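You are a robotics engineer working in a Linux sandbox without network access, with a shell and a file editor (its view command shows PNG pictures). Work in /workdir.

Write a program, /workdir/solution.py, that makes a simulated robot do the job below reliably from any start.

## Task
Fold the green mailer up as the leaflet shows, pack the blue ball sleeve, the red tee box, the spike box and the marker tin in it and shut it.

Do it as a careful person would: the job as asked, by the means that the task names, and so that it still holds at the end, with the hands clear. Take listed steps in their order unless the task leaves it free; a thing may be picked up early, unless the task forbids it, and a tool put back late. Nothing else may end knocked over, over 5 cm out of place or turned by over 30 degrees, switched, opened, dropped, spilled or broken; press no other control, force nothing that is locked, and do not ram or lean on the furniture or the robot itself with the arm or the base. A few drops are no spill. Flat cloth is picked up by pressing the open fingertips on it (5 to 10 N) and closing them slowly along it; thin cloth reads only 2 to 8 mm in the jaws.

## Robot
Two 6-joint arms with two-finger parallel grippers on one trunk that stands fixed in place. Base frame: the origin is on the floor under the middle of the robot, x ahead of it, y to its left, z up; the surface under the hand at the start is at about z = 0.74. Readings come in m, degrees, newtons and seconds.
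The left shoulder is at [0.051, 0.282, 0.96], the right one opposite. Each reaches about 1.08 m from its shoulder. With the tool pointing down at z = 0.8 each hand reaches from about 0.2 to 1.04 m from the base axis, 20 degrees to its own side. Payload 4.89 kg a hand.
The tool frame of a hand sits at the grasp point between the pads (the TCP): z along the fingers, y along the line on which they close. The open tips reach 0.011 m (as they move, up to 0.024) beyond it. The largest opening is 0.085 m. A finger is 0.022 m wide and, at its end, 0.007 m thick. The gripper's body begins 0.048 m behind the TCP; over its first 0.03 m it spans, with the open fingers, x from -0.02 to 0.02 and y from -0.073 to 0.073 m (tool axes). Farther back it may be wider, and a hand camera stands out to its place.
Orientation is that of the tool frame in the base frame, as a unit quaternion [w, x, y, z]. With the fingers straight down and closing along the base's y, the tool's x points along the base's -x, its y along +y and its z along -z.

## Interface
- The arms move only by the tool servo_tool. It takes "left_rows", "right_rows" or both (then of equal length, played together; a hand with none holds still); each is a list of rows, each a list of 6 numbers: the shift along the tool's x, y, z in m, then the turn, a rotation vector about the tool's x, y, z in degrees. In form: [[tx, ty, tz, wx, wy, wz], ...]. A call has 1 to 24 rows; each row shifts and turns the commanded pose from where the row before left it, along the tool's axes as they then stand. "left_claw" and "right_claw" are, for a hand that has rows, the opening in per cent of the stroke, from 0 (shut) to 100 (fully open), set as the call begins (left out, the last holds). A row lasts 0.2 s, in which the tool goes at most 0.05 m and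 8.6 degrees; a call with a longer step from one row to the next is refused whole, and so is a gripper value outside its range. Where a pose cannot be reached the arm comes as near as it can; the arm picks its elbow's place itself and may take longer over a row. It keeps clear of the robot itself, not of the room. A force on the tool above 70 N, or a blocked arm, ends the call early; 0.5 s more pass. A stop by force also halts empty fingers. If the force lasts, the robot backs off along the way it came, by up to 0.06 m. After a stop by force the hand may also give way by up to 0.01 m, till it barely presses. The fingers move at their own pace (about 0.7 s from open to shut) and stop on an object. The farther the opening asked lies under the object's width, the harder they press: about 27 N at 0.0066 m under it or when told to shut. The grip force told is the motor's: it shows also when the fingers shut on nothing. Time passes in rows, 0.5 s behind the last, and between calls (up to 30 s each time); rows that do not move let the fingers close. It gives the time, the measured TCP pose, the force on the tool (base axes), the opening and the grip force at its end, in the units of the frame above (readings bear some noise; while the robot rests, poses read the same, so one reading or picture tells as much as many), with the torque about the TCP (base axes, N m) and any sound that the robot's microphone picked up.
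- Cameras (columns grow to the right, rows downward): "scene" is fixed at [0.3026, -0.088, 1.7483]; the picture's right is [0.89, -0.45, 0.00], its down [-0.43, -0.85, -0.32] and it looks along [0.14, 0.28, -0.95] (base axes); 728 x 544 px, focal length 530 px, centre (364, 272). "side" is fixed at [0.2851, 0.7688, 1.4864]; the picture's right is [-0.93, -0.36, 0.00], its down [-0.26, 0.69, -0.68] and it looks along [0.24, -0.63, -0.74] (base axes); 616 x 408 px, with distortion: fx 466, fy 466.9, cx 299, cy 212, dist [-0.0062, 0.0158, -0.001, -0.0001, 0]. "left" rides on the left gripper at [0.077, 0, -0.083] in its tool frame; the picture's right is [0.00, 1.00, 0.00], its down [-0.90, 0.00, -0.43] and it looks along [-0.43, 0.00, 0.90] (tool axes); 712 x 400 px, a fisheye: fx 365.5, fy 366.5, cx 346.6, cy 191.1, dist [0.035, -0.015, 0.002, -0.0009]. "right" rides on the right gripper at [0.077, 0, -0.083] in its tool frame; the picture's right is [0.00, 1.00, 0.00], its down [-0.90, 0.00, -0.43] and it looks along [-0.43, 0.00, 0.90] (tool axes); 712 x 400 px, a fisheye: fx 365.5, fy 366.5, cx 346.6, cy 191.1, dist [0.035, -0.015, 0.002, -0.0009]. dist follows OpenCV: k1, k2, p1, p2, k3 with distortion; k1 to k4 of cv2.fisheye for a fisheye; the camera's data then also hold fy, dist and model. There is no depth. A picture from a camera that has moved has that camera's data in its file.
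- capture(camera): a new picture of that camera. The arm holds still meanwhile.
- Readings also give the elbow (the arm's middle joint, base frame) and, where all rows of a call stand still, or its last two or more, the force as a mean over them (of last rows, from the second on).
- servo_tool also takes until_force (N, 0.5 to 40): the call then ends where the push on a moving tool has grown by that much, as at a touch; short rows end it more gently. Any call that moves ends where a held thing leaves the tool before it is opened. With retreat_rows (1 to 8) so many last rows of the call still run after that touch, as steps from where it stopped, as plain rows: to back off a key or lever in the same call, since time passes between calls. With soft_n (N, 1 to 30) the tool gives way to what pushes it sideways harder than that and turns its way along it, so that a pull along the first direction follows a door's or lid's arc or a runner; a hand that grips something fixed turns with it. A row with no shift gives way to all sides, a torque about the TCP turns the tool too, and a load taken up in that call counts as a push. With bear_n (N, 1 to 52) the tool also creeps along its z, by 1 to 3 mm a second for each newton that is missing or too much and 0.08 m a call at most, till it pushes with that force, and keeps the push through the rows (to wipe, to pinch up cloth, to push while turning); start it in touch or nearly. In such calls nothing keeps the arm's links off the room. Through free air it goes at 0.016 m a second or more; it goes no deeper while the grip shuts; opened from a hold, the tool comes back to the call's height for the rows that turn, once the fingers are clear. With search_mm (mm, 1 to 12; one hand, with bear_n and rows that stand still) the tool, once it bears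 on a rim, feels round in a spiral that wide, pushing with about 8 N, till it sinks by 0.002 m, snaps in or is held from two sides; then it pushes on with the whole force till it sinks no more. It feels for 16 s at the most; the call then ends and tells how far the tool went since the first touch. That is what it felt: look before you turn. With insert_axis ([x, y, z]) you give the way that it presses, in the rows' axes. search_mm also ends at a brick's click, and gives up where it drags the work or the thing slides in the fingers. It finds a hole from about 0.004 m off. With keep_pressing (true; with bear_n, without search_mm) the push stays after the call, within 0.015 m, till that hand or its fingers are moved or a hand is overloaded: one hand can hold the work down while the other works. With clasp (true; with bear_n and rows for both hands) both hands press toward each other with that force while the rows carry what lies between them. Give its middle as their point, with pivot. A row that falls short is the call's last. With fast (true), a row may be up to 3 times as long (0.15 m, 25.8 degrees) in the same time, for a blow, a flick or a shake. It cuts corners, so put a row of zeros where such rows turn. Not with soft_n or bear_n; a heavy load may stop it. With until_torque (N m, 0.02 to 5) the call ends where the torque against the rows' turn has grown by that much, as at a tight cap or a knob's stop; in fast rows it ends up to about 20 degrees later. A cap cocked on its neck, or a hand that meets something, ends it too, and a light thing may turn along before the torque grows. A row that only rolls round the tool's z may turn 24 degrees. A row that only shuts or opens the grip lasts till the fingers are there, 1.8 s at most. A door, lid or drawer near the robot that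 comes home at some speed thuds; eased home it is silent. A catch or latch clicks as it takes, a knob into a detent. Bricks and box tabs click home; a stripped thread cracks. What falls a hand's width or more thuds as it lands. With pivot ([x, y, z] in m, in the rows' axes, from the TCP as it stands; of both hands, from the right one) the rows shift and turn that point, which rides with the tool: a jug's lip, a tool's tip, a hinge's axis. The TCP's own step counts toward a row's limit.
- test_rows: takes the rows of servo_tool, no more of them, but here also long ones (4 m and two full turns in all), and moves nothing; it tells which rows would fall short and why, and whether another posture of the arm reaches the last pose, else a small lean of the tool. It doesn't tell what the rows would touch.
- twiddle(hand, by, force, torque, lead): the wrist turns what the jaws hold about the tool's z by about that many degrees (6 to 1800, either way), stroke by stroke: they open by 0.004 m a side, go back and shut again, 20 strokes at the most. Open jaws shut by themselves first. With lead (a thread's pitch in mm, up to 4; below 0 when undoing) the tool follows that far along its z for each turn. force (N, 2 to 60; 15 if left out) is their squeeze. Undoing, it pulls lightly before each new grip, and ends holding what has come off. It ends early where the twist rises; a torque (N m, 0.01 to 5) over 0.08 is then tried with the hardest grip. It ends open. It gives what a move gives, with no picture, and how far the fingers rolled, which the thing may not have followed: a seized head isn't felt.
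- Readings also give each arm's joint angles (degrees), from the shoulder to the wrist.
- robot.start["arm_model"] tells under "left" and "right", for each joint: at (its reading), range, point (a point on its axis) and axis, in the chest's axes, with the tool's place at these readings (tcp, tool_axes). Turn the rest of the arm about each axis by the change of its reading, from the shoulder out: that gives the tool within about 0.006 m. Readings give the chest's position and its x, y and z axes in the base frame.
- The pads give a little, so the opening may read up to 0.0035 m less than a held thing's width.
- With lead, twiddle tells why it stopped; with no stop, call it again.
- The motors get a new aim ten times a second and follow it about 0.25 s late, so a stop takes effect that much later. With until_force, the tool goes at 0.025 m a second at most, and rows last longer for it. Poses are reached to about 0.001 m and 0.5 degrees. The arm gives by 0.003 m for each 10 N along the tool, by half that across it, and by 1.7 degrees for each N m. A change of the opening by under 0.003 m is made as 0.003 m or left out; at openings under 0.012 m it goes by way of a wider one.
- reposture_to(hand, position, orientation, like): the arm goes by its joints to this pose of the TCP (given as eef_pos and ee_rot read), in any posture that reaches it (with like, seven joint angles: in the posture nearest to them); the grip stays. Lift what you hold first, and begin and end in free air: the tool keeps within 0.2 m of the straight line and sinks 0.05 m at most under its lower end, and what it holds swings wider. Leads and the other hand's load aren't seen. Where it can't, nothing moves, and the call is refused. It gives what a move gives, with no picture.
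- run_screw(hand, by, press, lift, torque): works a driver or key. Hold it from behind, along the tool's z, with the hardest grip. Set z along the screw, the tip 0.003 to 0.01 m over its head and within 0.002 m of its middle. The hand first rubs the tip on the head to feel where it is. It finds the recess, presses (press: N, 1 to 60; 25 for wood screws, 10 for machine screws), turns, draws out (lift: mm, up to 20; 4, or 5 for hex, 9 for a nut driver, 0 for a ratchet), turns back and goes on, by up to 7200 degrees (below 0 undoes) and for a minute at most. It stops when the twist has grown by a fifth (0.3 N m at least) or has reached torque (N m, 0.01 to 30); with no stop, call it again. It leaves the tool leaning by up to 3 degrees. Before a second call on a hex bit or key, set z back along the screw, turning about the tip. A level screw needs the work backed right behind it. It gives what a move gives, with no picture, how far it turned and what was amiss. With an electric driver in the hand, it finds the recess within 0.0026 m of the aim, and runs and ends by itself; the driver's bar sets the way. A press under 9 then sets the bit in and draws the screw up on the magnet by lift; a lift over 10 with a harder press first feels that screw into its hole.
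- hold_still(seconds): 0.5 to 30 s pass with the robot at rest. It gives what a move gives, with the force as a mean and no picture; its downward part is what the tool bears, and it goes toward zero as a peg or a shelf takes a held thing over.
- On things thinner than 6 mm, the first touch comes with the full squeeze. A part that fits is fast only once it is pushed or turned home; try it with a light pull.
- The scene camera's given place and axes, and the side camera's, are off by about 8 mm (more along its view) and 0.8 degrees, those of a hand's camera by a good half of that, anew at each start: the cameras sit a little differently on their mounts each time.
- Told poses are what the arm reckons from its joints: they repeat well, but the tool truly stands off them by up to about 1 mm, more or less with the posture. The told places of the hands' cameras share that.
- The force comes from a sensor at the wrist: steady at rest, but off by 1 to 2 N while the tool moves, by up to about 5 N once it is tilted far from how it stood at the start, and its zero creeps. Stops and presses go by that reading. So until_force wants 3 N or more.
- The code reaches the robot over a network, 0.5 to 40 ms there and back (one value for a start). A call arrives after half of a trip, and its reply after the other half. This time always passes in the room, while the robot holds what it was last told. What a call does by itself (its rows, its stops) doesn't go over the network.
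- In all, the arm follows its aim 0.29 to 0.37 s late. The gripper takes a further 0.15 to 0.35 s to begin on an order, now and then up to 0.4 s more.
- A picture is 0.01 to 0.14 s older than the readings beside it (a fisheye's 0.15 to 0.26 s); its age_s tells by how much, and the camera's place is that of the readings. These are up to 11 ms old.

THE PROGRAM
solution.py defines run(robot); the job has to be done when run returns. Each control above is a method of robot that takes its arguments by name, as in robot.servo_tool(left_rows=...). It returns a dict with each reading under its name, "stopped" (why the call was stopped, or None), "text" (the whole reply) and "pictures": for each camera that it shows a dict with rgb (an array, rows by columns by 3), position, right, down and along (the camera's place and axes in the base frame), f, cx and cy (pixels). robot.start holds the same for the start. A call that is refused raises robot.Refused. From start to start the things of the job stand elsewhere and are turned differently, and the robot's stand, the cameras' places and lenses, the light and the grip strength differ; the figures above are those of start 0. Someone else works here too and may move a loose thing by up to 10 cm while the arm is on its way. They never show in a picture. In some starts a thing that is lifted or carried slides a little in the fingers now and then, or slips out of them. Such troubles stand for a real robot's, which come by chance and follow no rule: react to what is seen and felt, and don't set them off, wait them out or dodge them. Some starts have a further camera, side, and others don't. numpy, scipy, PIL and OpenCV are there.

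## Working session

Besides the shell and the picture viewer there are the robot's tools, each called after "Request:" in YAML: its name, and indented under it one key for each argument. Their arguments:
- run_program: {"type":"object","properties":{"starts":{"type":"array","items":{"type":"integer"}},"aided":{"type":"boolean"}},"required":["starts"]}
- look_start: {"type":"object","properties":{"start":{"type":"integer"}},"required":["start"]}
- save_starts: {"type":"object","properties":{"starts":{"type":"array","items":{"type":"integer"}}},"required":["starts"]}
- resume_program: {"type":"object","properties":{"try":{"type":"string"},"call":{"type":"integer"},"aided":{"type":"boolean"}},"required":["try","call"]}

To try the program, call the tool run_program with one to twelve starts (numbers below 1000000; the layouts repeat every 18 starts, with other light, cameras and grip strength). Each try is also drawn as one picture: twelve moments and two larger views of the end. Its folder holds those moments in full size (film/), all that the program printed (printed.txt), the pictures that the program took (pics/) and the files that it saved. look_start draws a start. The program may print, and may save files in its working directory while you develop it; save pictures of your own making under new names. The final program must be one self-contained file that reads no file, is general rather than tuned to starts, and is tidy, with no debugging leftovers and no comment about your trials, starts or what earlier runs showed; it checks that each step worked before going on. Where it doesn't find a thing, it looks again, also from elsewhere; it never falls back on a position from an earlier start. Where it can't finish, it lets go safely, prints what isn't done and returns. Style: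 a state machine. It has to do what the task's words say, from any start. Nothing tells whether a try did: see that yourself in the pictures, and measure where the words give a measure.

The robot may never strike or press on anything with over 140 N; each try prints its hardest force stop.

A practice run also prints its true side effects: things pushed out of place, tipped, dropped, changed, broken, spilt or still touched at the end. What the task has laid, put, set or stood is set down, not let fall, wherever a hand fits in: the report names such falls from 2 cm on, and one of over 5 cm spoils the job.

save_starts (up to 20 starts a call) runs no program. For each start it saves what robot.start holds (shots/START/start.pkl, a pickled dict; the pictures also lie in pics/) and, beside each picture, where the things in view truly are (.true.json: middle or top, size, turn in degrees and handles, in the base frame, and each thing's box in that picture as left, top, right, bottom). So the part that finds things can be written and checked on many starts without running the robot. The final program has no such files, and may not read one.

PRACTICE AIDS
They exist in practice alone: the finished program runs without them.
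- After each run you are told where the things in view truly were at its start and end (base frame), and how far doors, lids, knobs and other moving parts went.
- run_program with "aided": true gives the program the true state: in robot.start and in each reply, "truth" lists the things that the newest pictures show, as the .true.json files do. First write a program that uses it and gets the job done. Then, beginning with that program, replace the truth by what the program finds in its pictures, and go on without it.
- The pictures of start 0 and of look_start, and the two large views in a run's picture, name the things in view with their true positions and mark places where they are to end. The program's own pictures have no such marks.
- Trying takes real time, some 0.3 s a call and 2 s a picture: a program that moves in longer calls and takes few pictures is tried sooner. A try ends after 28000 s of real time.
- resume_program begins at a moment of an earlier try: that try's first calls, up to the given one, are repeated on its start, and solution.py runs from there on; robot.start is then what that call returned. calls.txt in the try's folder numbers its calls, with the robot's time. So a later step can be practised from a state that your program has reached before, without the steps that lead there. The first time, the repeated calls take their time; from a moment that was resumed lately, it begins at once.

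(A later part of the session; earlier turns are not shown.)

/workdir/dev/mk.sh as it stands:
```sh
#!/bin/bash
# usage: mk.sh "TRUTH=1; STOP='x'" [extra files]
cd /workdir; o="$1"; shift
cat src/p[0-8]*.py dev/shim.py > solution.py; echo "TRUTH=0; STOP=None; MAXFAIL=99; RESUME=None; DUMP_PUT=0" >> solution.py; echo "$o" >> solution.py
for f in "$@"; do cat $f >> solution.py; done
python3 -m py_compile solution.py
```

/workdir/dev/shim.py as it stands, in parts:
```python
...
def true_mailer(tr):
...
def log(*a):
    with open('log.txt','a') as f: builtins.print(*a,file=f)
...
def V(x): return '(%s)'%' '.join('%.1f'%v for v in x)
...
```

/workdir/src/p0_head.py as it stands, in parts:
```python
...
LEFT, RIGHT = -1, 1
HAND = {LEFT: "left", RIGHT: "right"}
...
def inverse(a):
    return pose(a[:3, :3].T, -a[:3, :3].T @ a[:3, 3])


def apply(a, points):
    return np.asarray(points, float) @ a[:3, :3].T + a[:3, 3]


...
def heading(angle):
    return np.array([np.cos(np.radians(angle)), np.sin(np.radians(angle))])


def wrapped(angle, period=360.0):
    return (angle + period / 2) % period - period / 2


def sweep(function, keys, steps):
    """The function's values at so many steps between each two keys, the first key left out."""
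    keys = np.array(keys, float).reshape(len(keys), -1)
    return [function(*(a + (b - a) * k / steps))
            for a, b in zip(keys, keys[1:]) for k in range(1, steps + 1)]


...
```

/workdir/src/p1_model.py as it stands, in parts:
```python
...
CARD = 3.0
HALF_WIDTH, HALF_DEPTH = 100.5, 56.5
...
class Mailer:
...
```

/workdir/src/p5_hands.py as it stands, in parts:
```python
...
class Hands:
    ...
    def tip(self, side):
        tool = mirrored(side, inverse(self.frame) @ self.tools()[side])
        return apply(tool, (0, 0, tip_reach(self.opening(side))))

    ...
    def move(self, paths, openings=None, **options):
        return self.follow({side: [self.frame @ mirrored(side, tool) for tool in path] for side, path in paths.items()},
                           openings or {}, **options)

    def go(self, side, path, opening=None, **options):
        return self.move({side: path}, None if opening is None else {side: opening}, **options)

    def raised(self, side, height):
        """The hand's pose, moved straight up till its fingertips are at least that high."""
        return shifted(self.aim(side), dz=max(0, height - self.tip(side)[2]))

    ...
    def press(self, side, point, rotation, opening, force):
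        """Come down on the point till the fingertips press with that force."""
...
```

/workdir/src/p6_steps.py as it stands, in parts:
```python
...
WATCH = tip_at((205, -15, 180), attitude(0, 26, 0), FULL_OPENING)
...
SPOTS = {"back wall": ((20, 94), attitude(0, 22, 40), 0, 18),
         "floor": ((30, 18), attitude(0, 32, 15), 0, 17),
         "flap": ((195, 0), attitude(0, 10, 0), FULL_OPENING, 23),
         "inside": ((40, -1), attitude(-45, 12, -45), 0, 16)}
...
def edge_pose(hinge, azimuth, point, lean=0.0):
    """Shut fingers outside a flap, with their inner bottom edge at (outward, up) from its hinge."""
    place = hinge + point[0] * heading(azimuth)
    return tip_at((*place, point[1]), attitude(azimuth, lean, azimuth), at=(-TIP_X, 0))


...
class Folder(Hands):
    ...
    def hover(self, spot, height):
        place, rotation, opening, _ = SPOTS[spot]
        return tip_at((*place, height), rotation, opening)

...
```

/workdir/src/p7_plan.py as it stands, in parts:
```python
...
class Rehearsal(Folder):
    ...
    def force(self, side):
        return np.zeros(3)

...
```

```bash
cd /workdir; cat dev/shim.py dev/x1.py; ls runs | tail -8
```

```text
# ================= dev shim =================
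import os, pickle, builtins, time, traceback, glob
TN={'back wall':'back','front wall':'front','lid':'lid','tuck flap':'tuck'}
for _h in ('left','right'): TN.update({_h+' lid wing':_h+' wing',_h+' back ear':_h+' back ear',_h+' front ear':_h+' front ear',_h+' outer wall':_h+' outer',_h+' wall top':_h+' rim',_h+' inner wall':_h+' inner'})
PN={SLEEVE.name:'blue ball sleeve',TEES.name:'red tee box',SPIKES.name:'spike box',TIN.name:'marker tin'}
def short(n): return ''.join(w[0].upper() if w in('left','right') else w[:2] for w in n.split())
def true_mailer(tr):
    t=tr['green mailer']; m=Mailer(t['centre'][0]*1000,t['centre'][1]*1000,t['yaw'],{v:tr['green mailer '+k]['now'] for k,v in TN.items() if 'green mailer '+k in tr})
    P=[];Q=[]
    for k,v in TN.items():
        if 'green mailer '+k in tr and ('wall' in k or k in('lid','tuck flap')) and 'pivot' in tr['green mailer '+k]:
            par,c,_,_=PANELS[v]; P.append((par,c)); Q.append(np.array(tr['green mailer '+k]['pivot'][:2])*1000)
    if P:
        F=panel_frames(m.folds); A=np.array([apply(F[par],[*c,0])[:2] for par,c in P]+[[0,0]]); B=np.array(Q+[[m.x,m.y]])
        ok=np.linalg.norm(apply(m.frame,np.c_[A,0*A[:,0]])[:,:2]-B,axis=1)<2.5
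        A,B=A[ok],B[ok]
        if ok.sum()>3:
            a,b=A-A.mean(0),B-B.mean(0); yaw=np.degrees(np.arctan2((a[:,0]*b[:,1]-a[:,1]*b[:,0]).sum(),(a*b).sum()))
            c=B.mean(0)-turn((0,0,1),yaw)[:2,:2]@A.mean(0); m=Mailer(c[0],c[1],m.yaw+np.clip(wrapped(yaw-m.yaw),-.5,.5),m.folds)
    return m
def log(*a):
    with open('log.txt','a') as f: builtins.print(*a,file=f)
def print(*a): log('!!',*a); builtins.print(*a)
def V(x): return '(%s)'%' '.join('%.1f'%v for v in x)
class Counting:
    def __init__(s,robot,n=0): s.r,s.n,s.start,s.Refused,s.truth=robot,n,robot.start,robot.Refused,{}; s.note(robot.start)
    def note(s,r): s.now={t['name']:t for t in r.get('truth',[])}; s.truth.update(s.now)
    def __getattr__(s,k):
        def f(**kw):
            r=getattr(s.r,k)(**kw); s.n+=1; s.note(r); return r
        return f
class Dev(Job):
    last={}; nv=0; state=''; expected=None
    def line(s,tag,sides):
        r=s.robot; o=[]
        for k,v in TN.items():
            t=r.now.get('green mailer '+k)
            if t and abs(t['now']-s.last.get(v,0))>=2: o.append('%s=%.0f'%(short(v),t['now'])); s.last[v]=t['now']
        t=r.now.get('green mailer')
        if t:
            p=apply(inverse(s.frame),np.array(t['centre'])*1000); q='| %.0f %.0f %.0f y%.0f t%s'%(*p,wrapped(t['yaw']-np.degrees(np.arctan2(s.frame[1,0],s.frame[0,0]))),t.get('tilt'))
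            o.append(q)
        x=[l[:170] for l in s.reading['text'].split('\n') if not l.startswith(('t:','left_','right_','chest','left joints','right joints','stops so'))]
        x=['(%s%.0f)'%(HAND[h][0],np.linalg.norm(s.force(h))) for h in HAND if h not in sides and np.linalg.norm(s.force(h))>2.5]+x
        log('#%d t%.0f'%(r.n,s.reading['t']),tag,*['%s%s F%s w%.1f'%(HAND[h][0].upper(),V(s.tip(h)),V(s.force(h)),s.opening(h)) for h in sides],*o,*x)
    def caller(s):
        return '.'.join([f.name for f in traceback.extract_stack() if f.name not in('caller','play','follow','move','go','<lambda>','wait','line')][-1:])
    def play(s,rows,openings,options):
        try: return super().play(rows,openings,options)
        finally: s.line(s.caller(),list(rows[0]))
    def views(s,cameras=CAMERAS):
        vs=super().views(cameras); s.nv+=1; os.makedirs('d',exist_ok=True)
        pickle.dump(dict(state=s.state,call=s.robot.n,pics={v.camera:{**v.lens,'rgb':cv2.imencode('.png',v.lens['rgb'])[1]} for v in vs},tools=s.tools(),truth=dict(s.robot.truth),mounts=dict(s.mounts),
            mailer=(s.mailer.x,s.mailer.y,s.mailer.yaw,dict(s.mailer.folds)),expected=s.expected,holds=dict(s.holds)),open('d/%03d.pkl'%s.nv,'wb'))
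        s.expected=None
        return vs
    def report(s,tag):
        if 'green mailer' not in s.robot.truth: log('  ',tag,'v%d'%s.nv,'%.0f %.0f %.1f'%(s.mailer.x,s.mailer.y,s.mailer.yaw),getattr(s,'seen',''),*['%s=%.0f'%(short(k),v) for k,v in s.mailer.folds.items()]); return
        t=true_mailer(s.robot.truth); m=s.mailer; d=apply(inverse(t.frame),[m.x,m.y,740])
        log('  ',tag,'v%d'%s.nv,'err',V([d[0],d[1],wrapped(m.yaw-t.yaw)]),getattr(s,'seen',''),*['%s=%.0f/%.0f'%(short(k),m.folds.get(k,0),v) for k,v in t.folds.items() if abs(v-m.folds.get(k,0))>5])
        if TRUTH:
            s.mailer=Mailer(t.x,t.y,t.yaw,{k:t.folds.get(k,0) for k in m.folds}); s.frame=s.mailer.frame
    def sight(s,*a):
        r=super().sight(*a); s.seen='seen %.2f'%r[1]; return r
    def look(s,expected=None):
        s.expected=expected or {}
        try: super().look(expected)
        finally: s.report('LOOK')
    def chart(s,view):
        s.report('CHART'); super().chart(view); log('   mounts',{k:V(v) for k,v in s.mounts.items()},[(p.name,round(p.x),round(p.y),round(p.yaw),p.base) for p in [s.board,*s.places.values()]])
        np.savez_compressed('table.npz',inside=s.table.inside.astype(np.float16),room=s.table.room.astype(np.float16))
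    def carry(s,goal): log('   CARRY to %.0f %.0f %.0f far %d'%(goal.x,goal.y,goal.yaw,s.far_hand)); super().carry(goal)
    def prize_line(s,tag,p):
        t=s.robot.truth.get(PN[p.name])
        if t: log('  ',tag,p.name,V(apply(inverse(s.frame),np.array(t['centre'])*1000)),'yaw',round(wrapped(t['yaw']-s.mailer.yaw,180)),'tilt',t.get('tilt'))
    def pick(s,p):
        super().pick(p); q=s.places[p.name]; log('   PICKED',p.name,V(apply(inverse(s.frame),(q.x,q.y,740))),round(wrapped(q.yaw-s.mailer.yaw,180)),q.base); s.prize_line('TRUE',p)
    def put(s,p):
        super().put(p)
        if DUMP_PUT: s.views(('scene','right'))
        s.prize_line('PUT',p)
    def nudge(s,*a):
        super().nudge(*a)
        if DUMP_PUT: s.views(('scene','right'))
        for p in PRIZES:
            if p.name in s.made: s.prize_line('NUDGED',p)
    def save(s):
        pickle.dump(dict(n=s.robot.n,truth=s.robot.truth,aims=s.aims,holds=s.holds,frame=s.frame,mounts=s.mounts,made=s.made,far=s.far_hand,nv=s.nv,mailer=vars(s.mailer),
            places={k:vars(v) for k,v in s.places.items()},board=s.board and vars(s.board)),open('s%04d.pkl'%s.robot.n,'wb'))
    def load(s,d,n):
        q=pickle.load(open('%s/s%04d.pkl'%(d,n),'rb')); s.robot.n=n; s.robot.truth={**q['truth'],**s.robot.truth}
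        s.aims,s.holds,s.frame,s.mounts,s.made,s.far_hand,s.nv=(q[k] for k in('aims','holds','frame','mounts','made','far','nv'))
        s.mailer=Mailer(**q['mailer']); s.places={k:Thing(**v) for k,v in q['places'].items()}; s.board=Thing(**q['board'])
        z=np.load(d+'/table.npz'); s.table=Table.__new__(Table); s.table.inside,s.table.room=z['inside'].astype(float),z['room'].astype(float)
        np.savez_compressed('table.npz',**z)
class Quit(BaseException): pass
def run(robot):
    job=Dev(Counting(robot)); fails=[0]
    if RESUME: job.load(glob.glob('/workdir/runs/%s'%RESUME[0])[0],RESUME[1])
    def wrap(name,action):
        def f(h):
            if h is job:
                job.state=name; log('=====',name,'#%d'%job.robot.n,'t%.0f'%job.reading['t']); job.save()
                if name==STOP or fails[0]>=MAXFAIL: raise Quit
            action(h)
        return f
    for name,st in STATES.items(): st.action=wrap(name,st.action)
    rec=job.recover
    def recover(n): fails[0]+=1; log('===== RECOVER',n); rec(n)
    job.recover=recover
    try:
        if 'HOOK' in globals(): HOOK(job)
        work(job)
    except Quit: pass
    except Exception: log(traceback.format_exc()); raise
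    log('END t%.0f'%job.reading['t'])
def HOOK(job):
    def exp(s):
        s.line=lambda *a:None
        hinge,length=(25,HALF_DEPTH),178
        s.move({RIGHT:[s.hover("back wall",100)],LEFT:[edge_pose(hinge,-90,(length+10,70))]},dict.fromkeys(HAND,0))
        s.press(RIGHT,(20,94,CARD),SPOTS['back wall'][1],0,25); s.holds[RIGHT]='back wall'
        VAR=[(-.4,-3.5,7,0,8),(-2,-3.5,7,0,8),(-.4,-3.5,7,3,8),(-.4,-8,7,0,8),(-.4,0,7,0,8),(-.4,-3.5,7,0,1.5),(-.4,-3.5,7,0,24),(-2,-6,7,3,8),(-2,-6,11,0,8),(-2,-3.5,4,3,8),(-2,-12,7,2,8),(-2,3,7,2,8)]
        for z,lean,N,early,rate in VAR:
            t=true_mailer(s.robot.truth); s.mailer=Mailer(t.x,t.y,t.yaw); s.frame=s.mailer.frame
            at=lambda o,u:edge_pose(hinge,-90,(o,u),lean)
            s.go(LEFT,[at(length+10,25),at(length+10,4)],0); idle=s.force(LEFT); push=lambda:-(s.force(LEFT)-idle)[1]
            reach=length-.5; s.go(LEFT,[at(length+7,z),at(reach,z)],step=4)
            for _ in range(5):
                if push()>N-.5: break
                reach-=min(2.5,(N+1.5-push())/3.5); s.go(LEFT,[at(reach,z)])
            f0=s.force(LEFT)-idle; p0=s.tip(LEFT); give=push()/3.5
            def lifted(a):
                r=length-give-3*a/40-early*min(a/2.6,1)
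                return at(*((reach+give-length,CARD/2)+r*heading(a)+1.9*heading(a-90)))
            s.go(LEFT,sweep(lifted,[0,7.7],int(round(24/rate))))
            log('z%.1f lean%.1f N%d early%d rate%.1f'%(z,lean,N,early,rate),'f0',V(f0),V(p0),'f1',V(s.force(LEFT)-idle),'back',s.robot.truth['green mailer back wall']['now'],'front',s.robot.truth['green mailer front wall']['now'],'hold',V(s.force(RIGHT)))
            s.go(LEFT,[lifted(3),at(length+10,10)])
            d=apply(inverse(s.frame),np.array(s.robot.truth['green mailer']['centre'])*1000); log('      moved',V(d),s.robot.truth['green mailer back wall']['now'])
            if s.robot.truth['green mailer back wall']['now']>.5: s.press(LEFT,(25,-100,CARD),DOWN,0,4)
        raise Quit
    job.crease_back=lambda:exp(job)
048_start15
048_start4
049_start19
049_start3
049_start9
050_start3
050_start5
051_start3
```

```bash
cd /workdir; cat runs/051_start3/log.txt | cut -c1-220; sed -n '/crease the back/,$p' runs/049_start3/log.txt | head -40 | cut -c1-170; echo; sed -n '/crease the back/,$p' runs/049_start19/log.txt | head -30 | cut -c1-170
```

```text
===== crease the back #27 t30
z-0.4 lean-3.5 N7 early0 rate8.0 f0 (1.1 -8.4 1.0) (24.7 -133.9 1.2) f1 (-0.3 0.1 -1.3) back 0.1 front 1.2 hold (5.4 -2.2 25.5)
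      moved (-0.3 0.3 2.0) 0.1
!! crease the back: stopped in row 4 (left hand): the force on the tool passed its limit at 70 N (the readings are from after the stop); the commanded pose is now the measured one
===== RECOVER crease the back
   LOOK v6 err (0.4 -0.7 0.0) seen 0.98
===== place the blank #57 t65
END t65
===== crease the back #27 t30
#28 t36 crease_back R(20.3 94.0 100.5) F(-0.4 1.1 1.5) w0.0 L(25.6 -142.5 70.4) F(0.2 0.2 -0.3) w0.0 | -0 0 2 y0 t0
   LOOK v6 err (0.0 -0.9 -0.2) seen 0.98
#33 t39 hold R(20.4 94.1 100.7) F(-0.8 1.1 1.5) w0.0 | -0 0 2 y0 t0
#34 t40 press R(20.1 94.1 12.0) F(-0.4 1.0 1.8) w0.0 | -0 0 2 y0 t0
#35 t41 press R(20.0 94.6 6.0) F(2.0 -0.5 10.1) w0.0 | -0 0 2 y0 t0
#36 t42 press R(19.9 94.6 5.8) F(3.5 -1.2 16.8) w0.0 | -0 0 2 y0 t0
#37 t44 press R(19.9 94.6 5.7) F(4.2 -1.6 19.1) w0.0 | -0 0 2 y0 t0
#38 t45 nick L(25.0 -142.6 5.7) F(0.0 0.1 0.2) w0.0 | -0 0 2 y0 t0 (r20)
#39 t46 nick L(24.5 -133.8 0.9) F(0.9 -6.0 0.4) w0.0 | -0 0 2 y0 t0 (r19)
#40 t47 nick L(24.6 -133.4 0.9) F(1.5 -7.1 0.9) w0.0 | -0 0 2 y0 t0 (r19)
#41 t50 nick L(24.6 -106.7 87.8) F(0.0 -0.4 -0.7) w0.0 | -1 1 2 y-1 t0 (r18)
#42 t51 nick L(24.8 -119.2 98.1) F(-0.3 0.0 -0.6) w0.0 | -1 1 2 y-1 t0 (r18)
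#43 t52 nick L(24.4 -142.3 5.7) F(0.2 -0.1 0.3) w0.0 | -1 1 2 y-1 t0 (r18)
#44 t54 nick L(24.4 -132.9 1.0) F(0.9 -3.2 0.2) w0.0 | -1 1 2 y-1 t0 (r19)
#45 t54 nick L(24.6 -132.7 0.9) F(1.4 -7.2 0.6) w0.0 | -1 1 2 y-1 t0 (r18)
#46 t57 nick L(24.9 -106.6 87.8) F(-0.1 -0.3 -0.2) w0.0 | -1 2 2 y-1 t0 (r18)
#47 t58 nick L(24.2 -118.2 97.3) F(-0.0 -0.1 -0.3) w0.0 | -1 2 2 y-1 t0 (r18)
#48 t59 nick L(24.5 -143.5 5.7) F(0.1 -0.0 0.3) w0.0 | -1 2 2 y-1 t0 (r19)
#49 t61 nick L(24.5 -132.6 0.9) F(0.4 -0.3 0.0) w0.0 | -1 2 2 y-1 t0 (r18)
#50 t62 nick L(24.6 -132.0 0.7) F(1.4 -6.3 0.7) w0.0 | -1 2 2 y-1 t0 (r18)
#51 t63 nick L(24.6 -132.0 0.6) F(1.2 -6.8 1.4) w0.0 | -1 2 2 y-1 t0 (r18)
#52 t66 nick L(24.6 -104.7 87.3) F(0.0 -0.6 -0.5) w0.0 | -2 3 2 y-1 t0 (r18)
#53 t66 nick L(24.9 -116.6 97.4) F(-0.1 -0.0 0.0) w0.0 | -2 3 2 y-1 t0 (r18)
!! crease the back: the edge slips off the finger
===== RECOVER crease the back
#54 t67 let_go L(25.0 -114.0 142.4) F(-0.1 -0.4 0.1) w0.0 | -2 3 2 y-1 t0 (r18)
#55 t69 let_go L(24.4 -114.5 280.5) F(-0.0 -0.3 -0.3) w0.0 | -2 3 2 y-1 t0 (r18)
#56 t70 let_go L(205.3 -114.2 279.6) F(-0.1 0.0 -0.1) w0.0 | -2 3 2 y-1 t0 (r19)
#57 t71 leave L(205.1 -114.2 279.7) F(-0.2 -0.4 -0.2) w0.0 | -2 3 2 y-1 t0 (r18)
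#58 t74 leave L(204.3 -15.5 179.9) F(-0.5 -1.2 0.1) w85.2 | -2 3 2 y-1 t0 (r18)
#59 t75 let_go R(33.2 105.3 39.8) F(-1.2 0.4 1.4) w0.0 | 1 3 2 y-1 t0
#60 t77 let_go R(33.7 105.4 279.9) F(-0.3 1.0 1.7) w0.0 | 1 3 2 y-1 t0
#61 t78 let_go R(205.1 104.1 279.6) F(-1.2 0.6 1.5) w0.0 | 1 3 2 y-1 t0
#62 t79 leave R(204.9 104.3 279.4) F(-1.0 0.5 1.8) w0.0 | 1 3 2 y-1 t0
#63 t81 leave R(205.6 -15.5 180.2) F(-0.4 1.0 2.0) w85.2 | 1 3 2 y-1 t0
#64 t82 leave L(204.4 -15.1 180.5) F(-0.3 -1.1 -0.6) w85.2 | 1 3 2 y-1 t0
#65 t82 leave L(204.4 -15.1 180.5) F(-0.2 -1.3 -0.6) w85.2 | 1 3 2 y-1 t0
#66 t83 leave R(205.5 -15.5 180.4) F(-0.4 1.3 1.8) w85.2 | 1 3 2 y-1 t0
#67 t84 leave R(205.5 -15.5 180.4) F(-0.8 1.3 1.7) w85.2 | 1 3 2 y-1 t0

===== crease the back #27 t30
#28 t37 crease_back R(19.9 93.7 100.5) F(0.5 0.7 -0.2) w0.0 L(24.5 -142.7 70.6) F(-0.2 0.4 -0.3) w0.0 | -0 -0 2 y-0 t0
   LOOK v6 err (0.8 -0.9 -0.1) seen 0.97
#33 t40 hold R(19.8 93.6 100.6) F(0.5 1.1 0.1) w0.0 | -0 -0 2 y-0 t0
#34 t41 press R(19.3 93.7 12.3) F(0.7 0.7 0.4) w0.0 | -0 -0 2 y-0 t0
#35 t42 press R(19.3 93.7 5.9) F(1.8 0.3 8.2) w0.0 | -0 -0 2 y-0 t0
#36 t44 press R(19.3 93.8 5.8) F(4.3 -0.6 15.3) w0.0 | -0 -0 2 y-0 t0
#37 t45 press R(19.3 93.8 5.7) F(4.7 -0.6 18.0) w0.0 | -0 -0 2 y-0 t0
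#38 t46 nick L(24.1 -142.5 5.5) F(-0.0 -0.2 0.2) w0.0 | -0 -0 2 y-0 t0 (r19)
#39 t47 nick L(24.7 -134.3 1.0) F(1.0 -5.9 1.1) w0.0 | -0 -0 2 y-0 t0 (r18)
#40 t48 nick L(24.7 -134.2 1.0) F(0.9 -5.9 1.3) w0.0 | -0 -0 2 y-0 t0 (r18)
#41 t49 nick L(24.6 -133.7 1.0) F(1.9 -7.4 1.6) w0.0 | -0 1 2 y-0 t0 (r18)
#42 t52 nick L(24.0 -106.2 87.7) F(0.2 -0.3 0.2) w0.0 | -1 2 2 y-0 t0 (r17)
#43 t53 nick L(24.4 -118.5 97.8) F(-0.1 0.1 -0.3) w0.0 | -1 2 2 y-0 t0 (r18)
#44 t54 nick L(24.4 -143.0 5.4) F(-0.1 -0.3 0.3) w0.0 | -1 2 2 y-0 t0 (r17)
#45 t56 nick L(24.4 -133.1 0.7) F(0.4 -1.7 0.3) w0.0 | -1 2 2 y-0 t0 (r18)
#46 t57 nick L(24.4 -133.0 0.5) F(1.5 -6.5 1.3) w0.0 | -1 2 2 y-0 t0 (r18)
#47 t58 nick L(24.4 -132.9 0.5) F(2.7 -9.3 1.8) w0.0 | -1 2 2 y-0 t0 (r17)
#48 t61 nick L(25.0 -108.8 87.9) F(3.0 -11.3 4.1) w0.0 ba=25 fr=10 | -2 9 26 y-0 t25 (r18)
#49 t64 nick L(24.4 -146.7 150.0) F(-0.1 -0.1 0.3) w0.0 ba=12 fr=1 | -2 4 14 y-0 t12 (r16)
#50 t68 scoop L(24.8 -86.7 18.8) F(0.1 -0.1 0.1) w64.0 | -2 4 12 y-0 t11 (r17)
#51 t70 scoop L(24.9 20.8 149.4) F(-0.6 -1.6 -0.4) w64.0 ba=63 fr=5 | -1 33 52 y-0 t63 (r17)
#52 t72 grip L(24.9 5.2 140.1) F(1.8 -1.8 0.7) w3.2 ba=68 fr=2 | -1 38 54 y-0 t68 (r17)
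#54 t76 crease_back L(24.7 -37.4 99.4) F(-0.9 2.1 1.4) w3.2 ba=33 fr=55 | -2 11 33 y-0 t33 (r17)
#55 t78 crease_back R(130.2 73.8 127.5) F(1.0 1.2 0.0) w0.0 | -1 10 33 y-0 t33
#56 t80 crease_back L(24.9 -57.0 37.0) F(-0.8 -0.1 3.7) w2.7 ba=30 fr=90 | -2 -0 2 y1 t0
#57 t81 hold R(30.1 17.6 100.9) F(0.9 1.7 -0.1) w0.0 | -2 -1 2 y1 t0 (l8)
#58 t83 press R(29.5 17.6 14.7) F(0.6 2.0 0.5) w0.0 | -2 -1 2 y1 t0 (l4)
#59 t84 press R(29.7 17.6 8.4) F(1.3 0.9 7.3) w0.0 | -2 -1 1 y1 t0 (l4)
#60 t85 press R(29.7 17.6 8.2) F(4.7 0.8 15.9) w0.0 | -2 -1 1 y1 t0 (l7)
```

```bash
cd /workdir; ls runs/048_start4; grep -n -i "nick" -A14 runs/048_start4/printed.txt | head -60 | cut -c1-200; ls dev; grep -n "def nick" -A32 dev/e22_ok.py | cut -c1-220
```

```text
calls.txt
film
film.png
log.txt
pics
printed.txt
solution.py
aa.py
cam.py
e1.py
e10.py
e11.py
e12.py
e13.py
e14.py
e15.py
e16.py
e17.py
e18.py
e19.py
e2.py
e20.py
e21.py
e22.py
e22_ok.py
e23.py
e24.py
e25.py
e3.py
e4.py
e5.py
e6.py
e7.py
e8.py
e9.py
ear_s2.py
ear_search.py
feas.py
film.py
geo.py
layouts.pkl
lib.py
mk.sh
mock.py
model.py
mont.py
off.py
prim.py
shim.py
side.py
t1.py
t2.py
t3.py
t4.py
t5.py
tabs.py
v0.py
v1.py
v10.py
v11.py
v12.py
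v2.py
v3.py
v4.py
v5.py
v6.py
v7.py
v8.py
v9.py
wing_s.py
x1.py
```

```bash
cd /workdir; for s in 048_start4 048_start15; do head -24 runs/$s/log.txt | cut -c1-190; echo; done; grep -n "def nick" -A26 runs/048_start4/solution.py | cut -c1-240; grep -n "nick(" runs/048_start4/solution.py | cut -c1-200
```

```text
#1 cage t4 L [-161.3   65.5    0.2] F[0.9 0.1 0.6] w0.0 g24 R [161.4 -65.8   0. ] F[0.1 0.1 0.1] w0.0 g24 | 0 0 1 y-0 t0
#2 slide t6 L [-125.   113.7    0.3] F[-0.1  1.   0.6] w0.0 g23 R [169.9 -71.5   0.2] F[ 0.7 -0.  -0.3] w0.0 g24 | 22 18 2 y-10 t0
#2 slid t6 | 1 -3 2 y0 t0
#4 cap scene | 1 -3 2 y0 t0
#5 go t11 L [ -15.  -141.7   60.4] F[0.6 0.3 1.2] w0.0 g24 R [20.5 93.8 79.9] F[-0.  -0.5 -0.7] w0.0 g24 | -0 0 2 y0 t0
#7 press t13 R [20.5 94.2  6.3] F[ 1.  -1.2  5.8] w0.0 g23 | -0 0 2 y0 t0
#8 press t14 R [20.5 94.3  6. ] F[ 2.6 -3.  12.9] w0.0 g23 | -0 0 2 y0 t0
#9 press t16 R [20.6 94.3  5.9] F[ 4.  -3.8 17.4] w0.0 g18 | -0 0 2 y0 t0
   STOP 11 stopped in row 2 (left hand): the force on the tool passed its limit at 70 N (the readings are from after the stop); the commanded pose is now the measured one
#11 edge t18 L [ -15.  -133.5    0.5] F[0.1 0.2 0.4] w0.0 g23 | -0 2 2 y0 t0 stopped in row 2 (left hand): the force on the tool passed its limit at 70 N (the readings are from after the sto
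#11 ABORT t18 L [ -15.  -133.5    0.5] F[0.1 0.2 0.4] w0.0 g23 R [20.4 95.7  6.8] F[ 0.2 -0.2  1.9] w0.0 g24 | -0 2 2 y0 t0 stopped in row 2 (left hand): the force on the tool passed its lim

#1 cage t5 L [-161.    65.8    0.1] F[-0.4 -0.1 -0.3] w0.0 g25 R [161.8 -65.9  -0.2] F[ 0.  -0.1  0.6] w0.0 g25 | 0 0 1 y0 t0
#2 slide t10 L [-219.5  -55.6    0.1] F[ 0.3 -0.3 -0.5] w0.0 g25 R [124.2   2.9   0.2] F[ 0.7 -0.5  0.5] w0.0 g20 | -47 -25 1 y31 t0
#2 slid t10 | 2 1 1 y-1 t0
#4 cap scene | 2 1 2 y-1 t0
#5 go t14 L [ -15.2 -141.7   60.1] F[-0.3 -0.7 -0.8] w0.0 g25 R [19.9 93.6 79.5] F[ 0.6 -0.3  0.1] w0.0 g25 | 0 0 2 y0 t0
#7 press t17 R [20.  93.5  5.9] F[ 2.  -1.   7.2] w0.0 g26 | 0 0 2 y0 t0
#8 press t18 R [20.  93.5  5.7] F[ 3.4 -2.2 12.8] w0.0 g25 | 0 0 2 y0 t0
#9 press t19 R [20.  93.6  5.6] F[ 4.5 -3.2 17.5] w0.0 g21 | 0 0 2 y0 t0
#11 edge t21 L [ -14.6 -134.     0.4] F[-1.8 -4.8 -0.5] w0.0 g21 | -0 1 2 y0 t0 (r18)
#12 edge+ t22 L [ -14.5 -133.4    0.7] F[-1.3 -9.1  2.2] w0.0 g22 | -0 1 2 y0 t0 (r16)
#13 l12 t24 L [ -15.1 -129.1   36. ] F[-1.6 -8.2 -0.1] w0.0 g21 B=10 F=4 | -1 3 11 y0 t10 (r16)
#14 l20 t25 L [ -15.1 -122.3   59.6] F[-2.1 -9.6  0.8] w0.0 g21 B=16 F=8 | -1 4 17 y0 t16 (r16)
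#15 l30 t26 L [ -15.2 -109.5   87.8] F[ -1.3 -12.2   4.3] w0.0 g20 B=25 F=10 | -1 8 26 y0 t25 (r16)
#16 l52 t29 L [-15.2 -64.8 140.4] F[ -2.9 -11.3  10.3] w0.0 g21 B=46 F=12 oR=2 | -1 21 43 y0 t46 (r16)
#17 free t30 L [ -14.7 -147.3  136.7] F[-0.3 -0.2 -0.5] w0.0 g25 B=10 F=0 | -1 3 11 y0 t10 (r16)
#18 cap scene | -1 3 11 y0 t10
#19 by t34 L [-14.8 -98.7  19.2] F[ 0.6 -0.2 -0.5] w64.4 g0 | -1 3 11 y0 t10 (r17)
#20 raise t36 L [-14.6  21.1 149.7] F[ 0.2 -2.3 -1.1] w64.8 g1 B=63 F=5 | -1 33 52 y0 t63 (r17)
#21 pinch t38 L [-14.5   5.6 139.8] F[-1.1 -2.1 -0.4] w2.8 g27 B=68 F=2 | -2 38 54 y0 t68 (r17)
#22 wait t40 | -2 38 54 y0 t68 (r17)
#23 down1 t42 L [-14.8 -37.1  99.3] F[1.3 0.8 1.2] w2.8 g26 B=33 F=55 oL=2 | -1 11 33 y0 t34 (r17)
#24 holder off t44 R [220.4  60.2 199.6] F[-0.4 -0.2 -0.2] w0.0 g25 | -1 10 33 y0 t34
#25 flat t46 L [-14.4 -56.4  36.5] F[ 0.6 -0.8  2.3] w2.8 g26 B=30 F=89 | -1 1 2 y0 t0
#26 cap scene | -1 1 1 y0 t0

161:def nick(b,h,hinge,az,L,cam_out,upto=62,over=2.5,more=1.5,lean=-5):
162-    """lift a single flat flap by its edge till its crease takes a set"""
163-    P=lambda q,l=lean:plane_pose(hinge,az,np.array(q,float),l,cam_out)
164-    b.move(**{h:[P([L+6,30]),P([L+6,4])]},tag=None)
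165-    b.move(**{h:P([L+6,-1.0])},step=2,hold=1,tag=None)
166-    b.move(**{h:[P([L+3,-0.2]),P([L-over,-0.2])]},step=2,hold=1,tag='edge')
167-    path=[]
168-    for a in np.linspace(0,upto,13)[1:]:
169-        r=L-over-more*a/upto
170-        path.append(P(np.array([0,1.5])+r*d2(a)+1.2*d2(a-90)))
171-    b.move(**{h:path},hold=0,tag='nick')
172-    q=np.array([0,1.5])+(L+8)*d2(upto-4)
173-    b.move(**{h:[P(q),P([L+10,q[1]])]},tag='free')
174-def lift_edge(b,h,hinge,az,L,cam_out,upto,lean0,lean1,over=2.5,more=1.5,tag='lift',first=False,free=True):
175-    P=lambda q,l:plane_pose(hinge,az,np.array(q,float),l,cam_out)
176-    if first: b.move(**{h:P([L+7,40],lean0)},tag=None)
177-    b.move(**{h:[P([L+7,4],lean0)]},tag=None)
178-    path=[P([L+6,1.5],lean0),P([L+5,-0.6],lean0),P([L+3,-0.6],lean0),P([L+1,-0.6],lean0),P([L-1,-0.6],lean0),P([L-over,-0.6],lean0),P([L-over,-0.6],lean0)]
179-    b.move(**{h:path},step=3,hold=0,tag='edge')
180-    path=[]
181-    for a in np.linspace(0,upto,int(upto/4)+1)[1:]:
182-        r=L-over-more*a/upto
183-        path.append(P(np.array([0,1.5])+r*d2(a)+2.1*d2(a-90),lean0+(lean1-lean0)*a/upto))
184-    b.move(**{h:path},hold=0,tag=tag)
185-    if free:
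186-        q=np.array([0,1.5])+(L+8)*d2(upto-4)
187-        b.move(**{h:[P(q,lean1),P([L+8,q[1]],lean1)]},tag='free')
--
223:def nick1(b,h,hinge,az,L,cam_out,upto=72,lean=-8,over=2.5,more=2.5,dwell=5):
224-    P=lambda q:plane_pose(hinge,az,np.array(q,float),lean,cam_out)
225-    b.move(**{h:[P([L+7,40]),P([L+7,4])]},tag=None)
226-    b.move(**{h:[P([L+6,1.5]),P([L+5,-0.3]),P([L+1,-0.3]),P([L-over,-0.3]),P([L-over,-0.3])]},step=2,tag='edge')
227-    f=lambda a:P(np.array([0,1.5])+(L-over-more*a/upto)*d2(a)+1.8*d2(a-90))
228-    b.move(**{h:keys(f,[(0,),(upto,)],18)},tag='lift')
229-    if dwell: b.wait(dwell)
230-    q=np.array([0,1.5])+(L+8)*d2(upto-6)
231-    b.move(**{h:[P(q),P([L+10,q[1]])]},tag='free')
232-def side_pose(s,o,phi,along,w,corner,drop=0,dz=0,do=0):
233-    """inner finger's back corner (corner=7) or pad corner (0) on the outer face of the inner wall"""
234-    q,a=chain_pt((67.5,7,65.5),(o,phi/2,phi/2),74.5+along)
235-    out=100.5+q[0]+corner+w/2+do
236-    return tip([s*out,0,q[1]-drop+dz],ori(-90),w=w)
237-def side_nick(b,h,s):
238-    g='left' if h=='right' else 'right'
239-    az=0 if s>0 else 180
240-    up(b,g,110);up(b,h,110)
241-    R=ori(az+180,6,az+180)
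242-    b.move(**{g:[tip([-s*150,-20,110],ori(-90)),tip([-s*52,0,110],R)],g[0]+'w':0,
243-       h:[plane_pose((s*175,0),az,[72,110],-8,True)],h[0]+'w':0},tag='go')
244-    press(b,g,[-s*52,0,3],R,0,8); b.sync()
245-    nick1(b,h,(s*175,0),az,65.5,True,dwell=0,upto=66)
246-def side_roll(b,h,s,w=70):
247-    S=lambda *a,**k:side_pose(s,*a,**k)
248-    A=S(0,18,65.5,w,7,drop=12,do=6); Z=A.copy(); Z[2,3]+=70
249-    b.move(**{h:[Z,A],h[0]+'w':w},tag='at')
--
270:def nick2(b,h,hinge,az,L,cam_out,upto=60,lean=-8,N=9,n=12):
271-    P=lambda q:plane_pose(hinge,az,np.array(q,float),lean,cam_out)
272-    b.move(**{h:[P([L+7,30]),P([L+7,4]),P([L+5,-0.3])]},tag=None)
273-    ax=P([0,0])[:3,:3].T@np.append(-d2(az),0)
274-    kw=dict(bear_n=N,insert_axis=[float(x) for x in ax])
275-    b.move(**{h:[P([L+2,-0.3]),P([L,-0.3])]},hold=3,tag='edge',**kw)
276-    b.drift()
277-    d=(b.act(h)-b.cur(h))[:3,3]; print(d)
278-    f=lambda a:P(np.array([0,1.5])+L*d2(a)+1.8*d2(a-90))
279-    b.move(**{h:keys(f,[(0,),(upto,)],n)},tag='lift',**kw)
280-    b.drift()
281-    q=np.array([0,1.5])+(L+12)*d2(upto-6)
282-    b.move(**{h:[P(q),P([L+12,q[1]])]},tag='free')
283-    b.drift()
284:def nick3(b,h,hinge,az,L,cam_out,upto=58,lean=-4,N=12,more=3):
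285-    P=lambda q:plane_pose(hinge,az,np.array(q,float),lean,cam_out)
286-    o=np.append(d2(az),0)
287-    b.move(**{h:P([L+9,25])},tag=None)
288-    for k in range(3):
289-        b.move(**{h:[P([L+9,4]),P([L+7,-0.3])]},tag=None)
290-        r=L-1.5
291-        b.move(**{h:P([r,-0.3])},step=5,hold=1,tag='edge')
292-        for j in range(3):
293-            n=b.force(h)@o
294-            if n>N-3: break
295-            r-=min(3,(N-n)/3.5)
296-            b.move(**{h:P([r,-0.3])},hold=1,tag='edge+')
297-        f=lambda a:P(np.array([0,1.5])+np.array([r-L,0])+(L-more*min(a/40,1))*d2(a)+1.8*d2(a-90))
298-        b.move(**{h:keys(f,[(0,),(30,)],10)},tag='lift')
299-        if b.force(h)@o>3.5: break
300-        b.move(**{h:P([L+9,35])},tag='again')
301-    b.move(**{h:keys(f,[(30,),(upto,)],5)},tag='lift')
302-    q=np.array([0,1.5])+(L+8)*d2(upto-6)
303-    b.move(**{h:[P(q),P([L+10,q[1]])]},tag='free')
304:def nick4(b,h,hinge,az,L,cam_out,upto=60,lean=-3,N=20):
305-    P=lambda q:plane_pose(hinge,az,np.array(q,float),lean,cam_out)
306-    o=np.append(d2(az),0)
307-    for k in range(3):
308-        b.move(**{h:[P([L+9,25]),P([L+9,4]),P([L+7,-0.4])]},step=49,tag=None)
309-        r=L-3
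310-        b.move(**{h:P([r,-0.4])},step=5,hold=0,tag='edge')
311-        for j in range(4):
312-            n=b.force(h)@o
313-            if n>N-4: break
314-            r-=min(4,(N-n)/3.5)
315-            b.move(**{h:P([r,-0.4])},hold=0,tag='edge+')
316-        n=b.force(h)@o; e=r+n/3.5-L
317-        f=lambda a:P(np.array([e,1.5])+(L-n/3.5-min(a/20,1))*d2(a)+1.9*d2(a-90))
318-        b.move(**{h:keys(f,[(0,),(upto,)],10)},tag='lift')
319-        if np.linalg.norm(b.force(h))>6: break
320-        b.move(**{h:P([L+9,60])},tag='again')
321-    q=np.array([0,1.5])+(L+8)*d2(upto-6)
322-    b.move(**{h:[P(q),P([L+10,q[1]])]},tag='free')
323-def ear2(b,h,s,f,upto=160,dwell=8):
324-    E=lambda e,gap=0:ear_pose(s,f,e,gap=gap)
325-    A=E(-32,12); pre=A.copy(); pre[:3,3]+=[s*45,0,0]; hi=pre.copy(); hi[2,3]+=90
326-    b.move(**{h:[hi,pre,A]},step=49,tag=None)
327-    b.move(**{h:keys(E,[(-32,),(upto,)],16)},hold=0,tag='ear'); b.wait(dwell)
328-    P=keys(E,[(upto,0),(88,6)],5); Q=P[-1].copy(); Q[:3,3]+=[s*30,0,0]; Z=Q.copy(); Z[2,3]+=90
329-    b.move(**{h:P+[Q,Z]},step=49,tag='off')
330-def CP(s,o,t,i,r,lean,gap=0,drop=0):
161:def nick(b,h,hinge,az,L,cam_out,upto=62,over=2.5,more=1.5,lean=-5):
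237:def side_nick(b,h,s):
```

```bash
cd /workdir; grep -n -i "70 N" runs/051_start3/calls.txt | cut -c1-300; tail -5 runs/051_start3/printed.txt | cut -c1-300; cat > dev/x2.py <<'EOF'
def HOOK(job):
    s=job
    s.line=lambda *a:None
    def sync():
        t=true_mailer(s.robot.truth); s.mailer=Mailer(t.x,t.y,t.yaw); s.frame=s.mailer.frame
    def T(): 
        d=apply(inverse(s.frame),np.array(s.robot.truth['green mailer']['centre'])*1000)
        return 'ba %.1f fr %.1f c%s y%.1f'%(s.robot.truth['green mailer back wall']['now'],s.robot.truth['green mailer front wall']['now'],V(d),wrapped(true_mailer(s.robot.truth).yaw-s.mailer.yaw))
    sync(); length=178
    s.move({RIGHT:[WATCH],LEFT:[WATCH]},dict.fromkeys(HAND,0))
    s.move({RIGHT:[s.hover("back wall",100)],LEFT:[edge_pose((25,HALF_DEPTH),-90,(length+10,70))]})
    def hold(): s.press(RIGHT,(20,94,CARD),SPOTS['back wall'][1],0,22); s.holds[RIGHT]='back wall'
    hold()
    # u, z, lean, N, early, fine
    VAR=[(25,-.4,-3.5,7,0,1),(25,-.4,-3.5,7,0,0),(0,-.4,-3.5,7,0,0),(25,-.4,-3.5,7,2,0),(25,-.4,-3.5,11,0,0),(25,-.4,0,7,0,0),(25,-.4,-8,7,0,0),(25,-.4,-3.5,4,2,0),(25,.6,-3.5,7,2,0)]
    for u,z,lean,N,early,fine in VAR:
        try:
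            sync(); hinge=(u,HALF_DEPTH)
            at=lambda o,u:edge_pose(hinge,-90,(o,u),lean)
            s.go(LEFT,[at(length+10,25),at(length+10,4)],0); idle=s.force(LEFT); push=lambda:-(s.force(LEFT)-idle)[1]
            reach=length-.5; s.go(LEFT,[at(length+7,z),at(reach,z)],step=4)
            for _ in range(5):
                if push()>N-.5: break
                reach-=min(2.5,(N+1.5-push())/3.5); s.go(LEFT,[at(reach,z)])
            f0=s.force(LEFT)-idle; p0=s.tip(LEFT); give=push()/3.5
            def lifted(a):
                r=length-give-3*a/40-early*min(a/5.2,1)
                return at(*((reach+give-length,CARD/2)+r*heading(a)+1.9*heading(a-90)))
            log('u%d z%.1f lean%.1f N%d early%d'%(u,z,lean,N,early),'f0',V(f0),V(p0),T())
            if fine:
                for a in (.4,.8,1.5,2.5,4,5.5,7.7):
                    s.go(LEFT,[lifted(a)]); log('    a%.1f'%a,V(s.force(LEFT)-idle),V(s.tip(LEFT)),T())
            else:
                s.go(LEFT,sweep(lifted,[0,7.7],3)); log('       ',V(s.force(LEFT)-idle),V(s.tip(LEFT)),T(),'OK' if push()>2.5 else 'SLIP')
            s.go(LEFT,[lifted(2),at(length+10,10)])
        except Failed as e:
            log('FAILED',e); s.go(LEFT,[s.raised(LEFT,20)]); hold()
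    raise Quit
EOF
dev/mk.sh "TRUTH=1" dev/x2.py
```

```text
crease the back: stopped in row 4 (left hand): the force on the tool passed its limit at 70 N (the readings are from after the stop); the commanded pose is now the measured one
```

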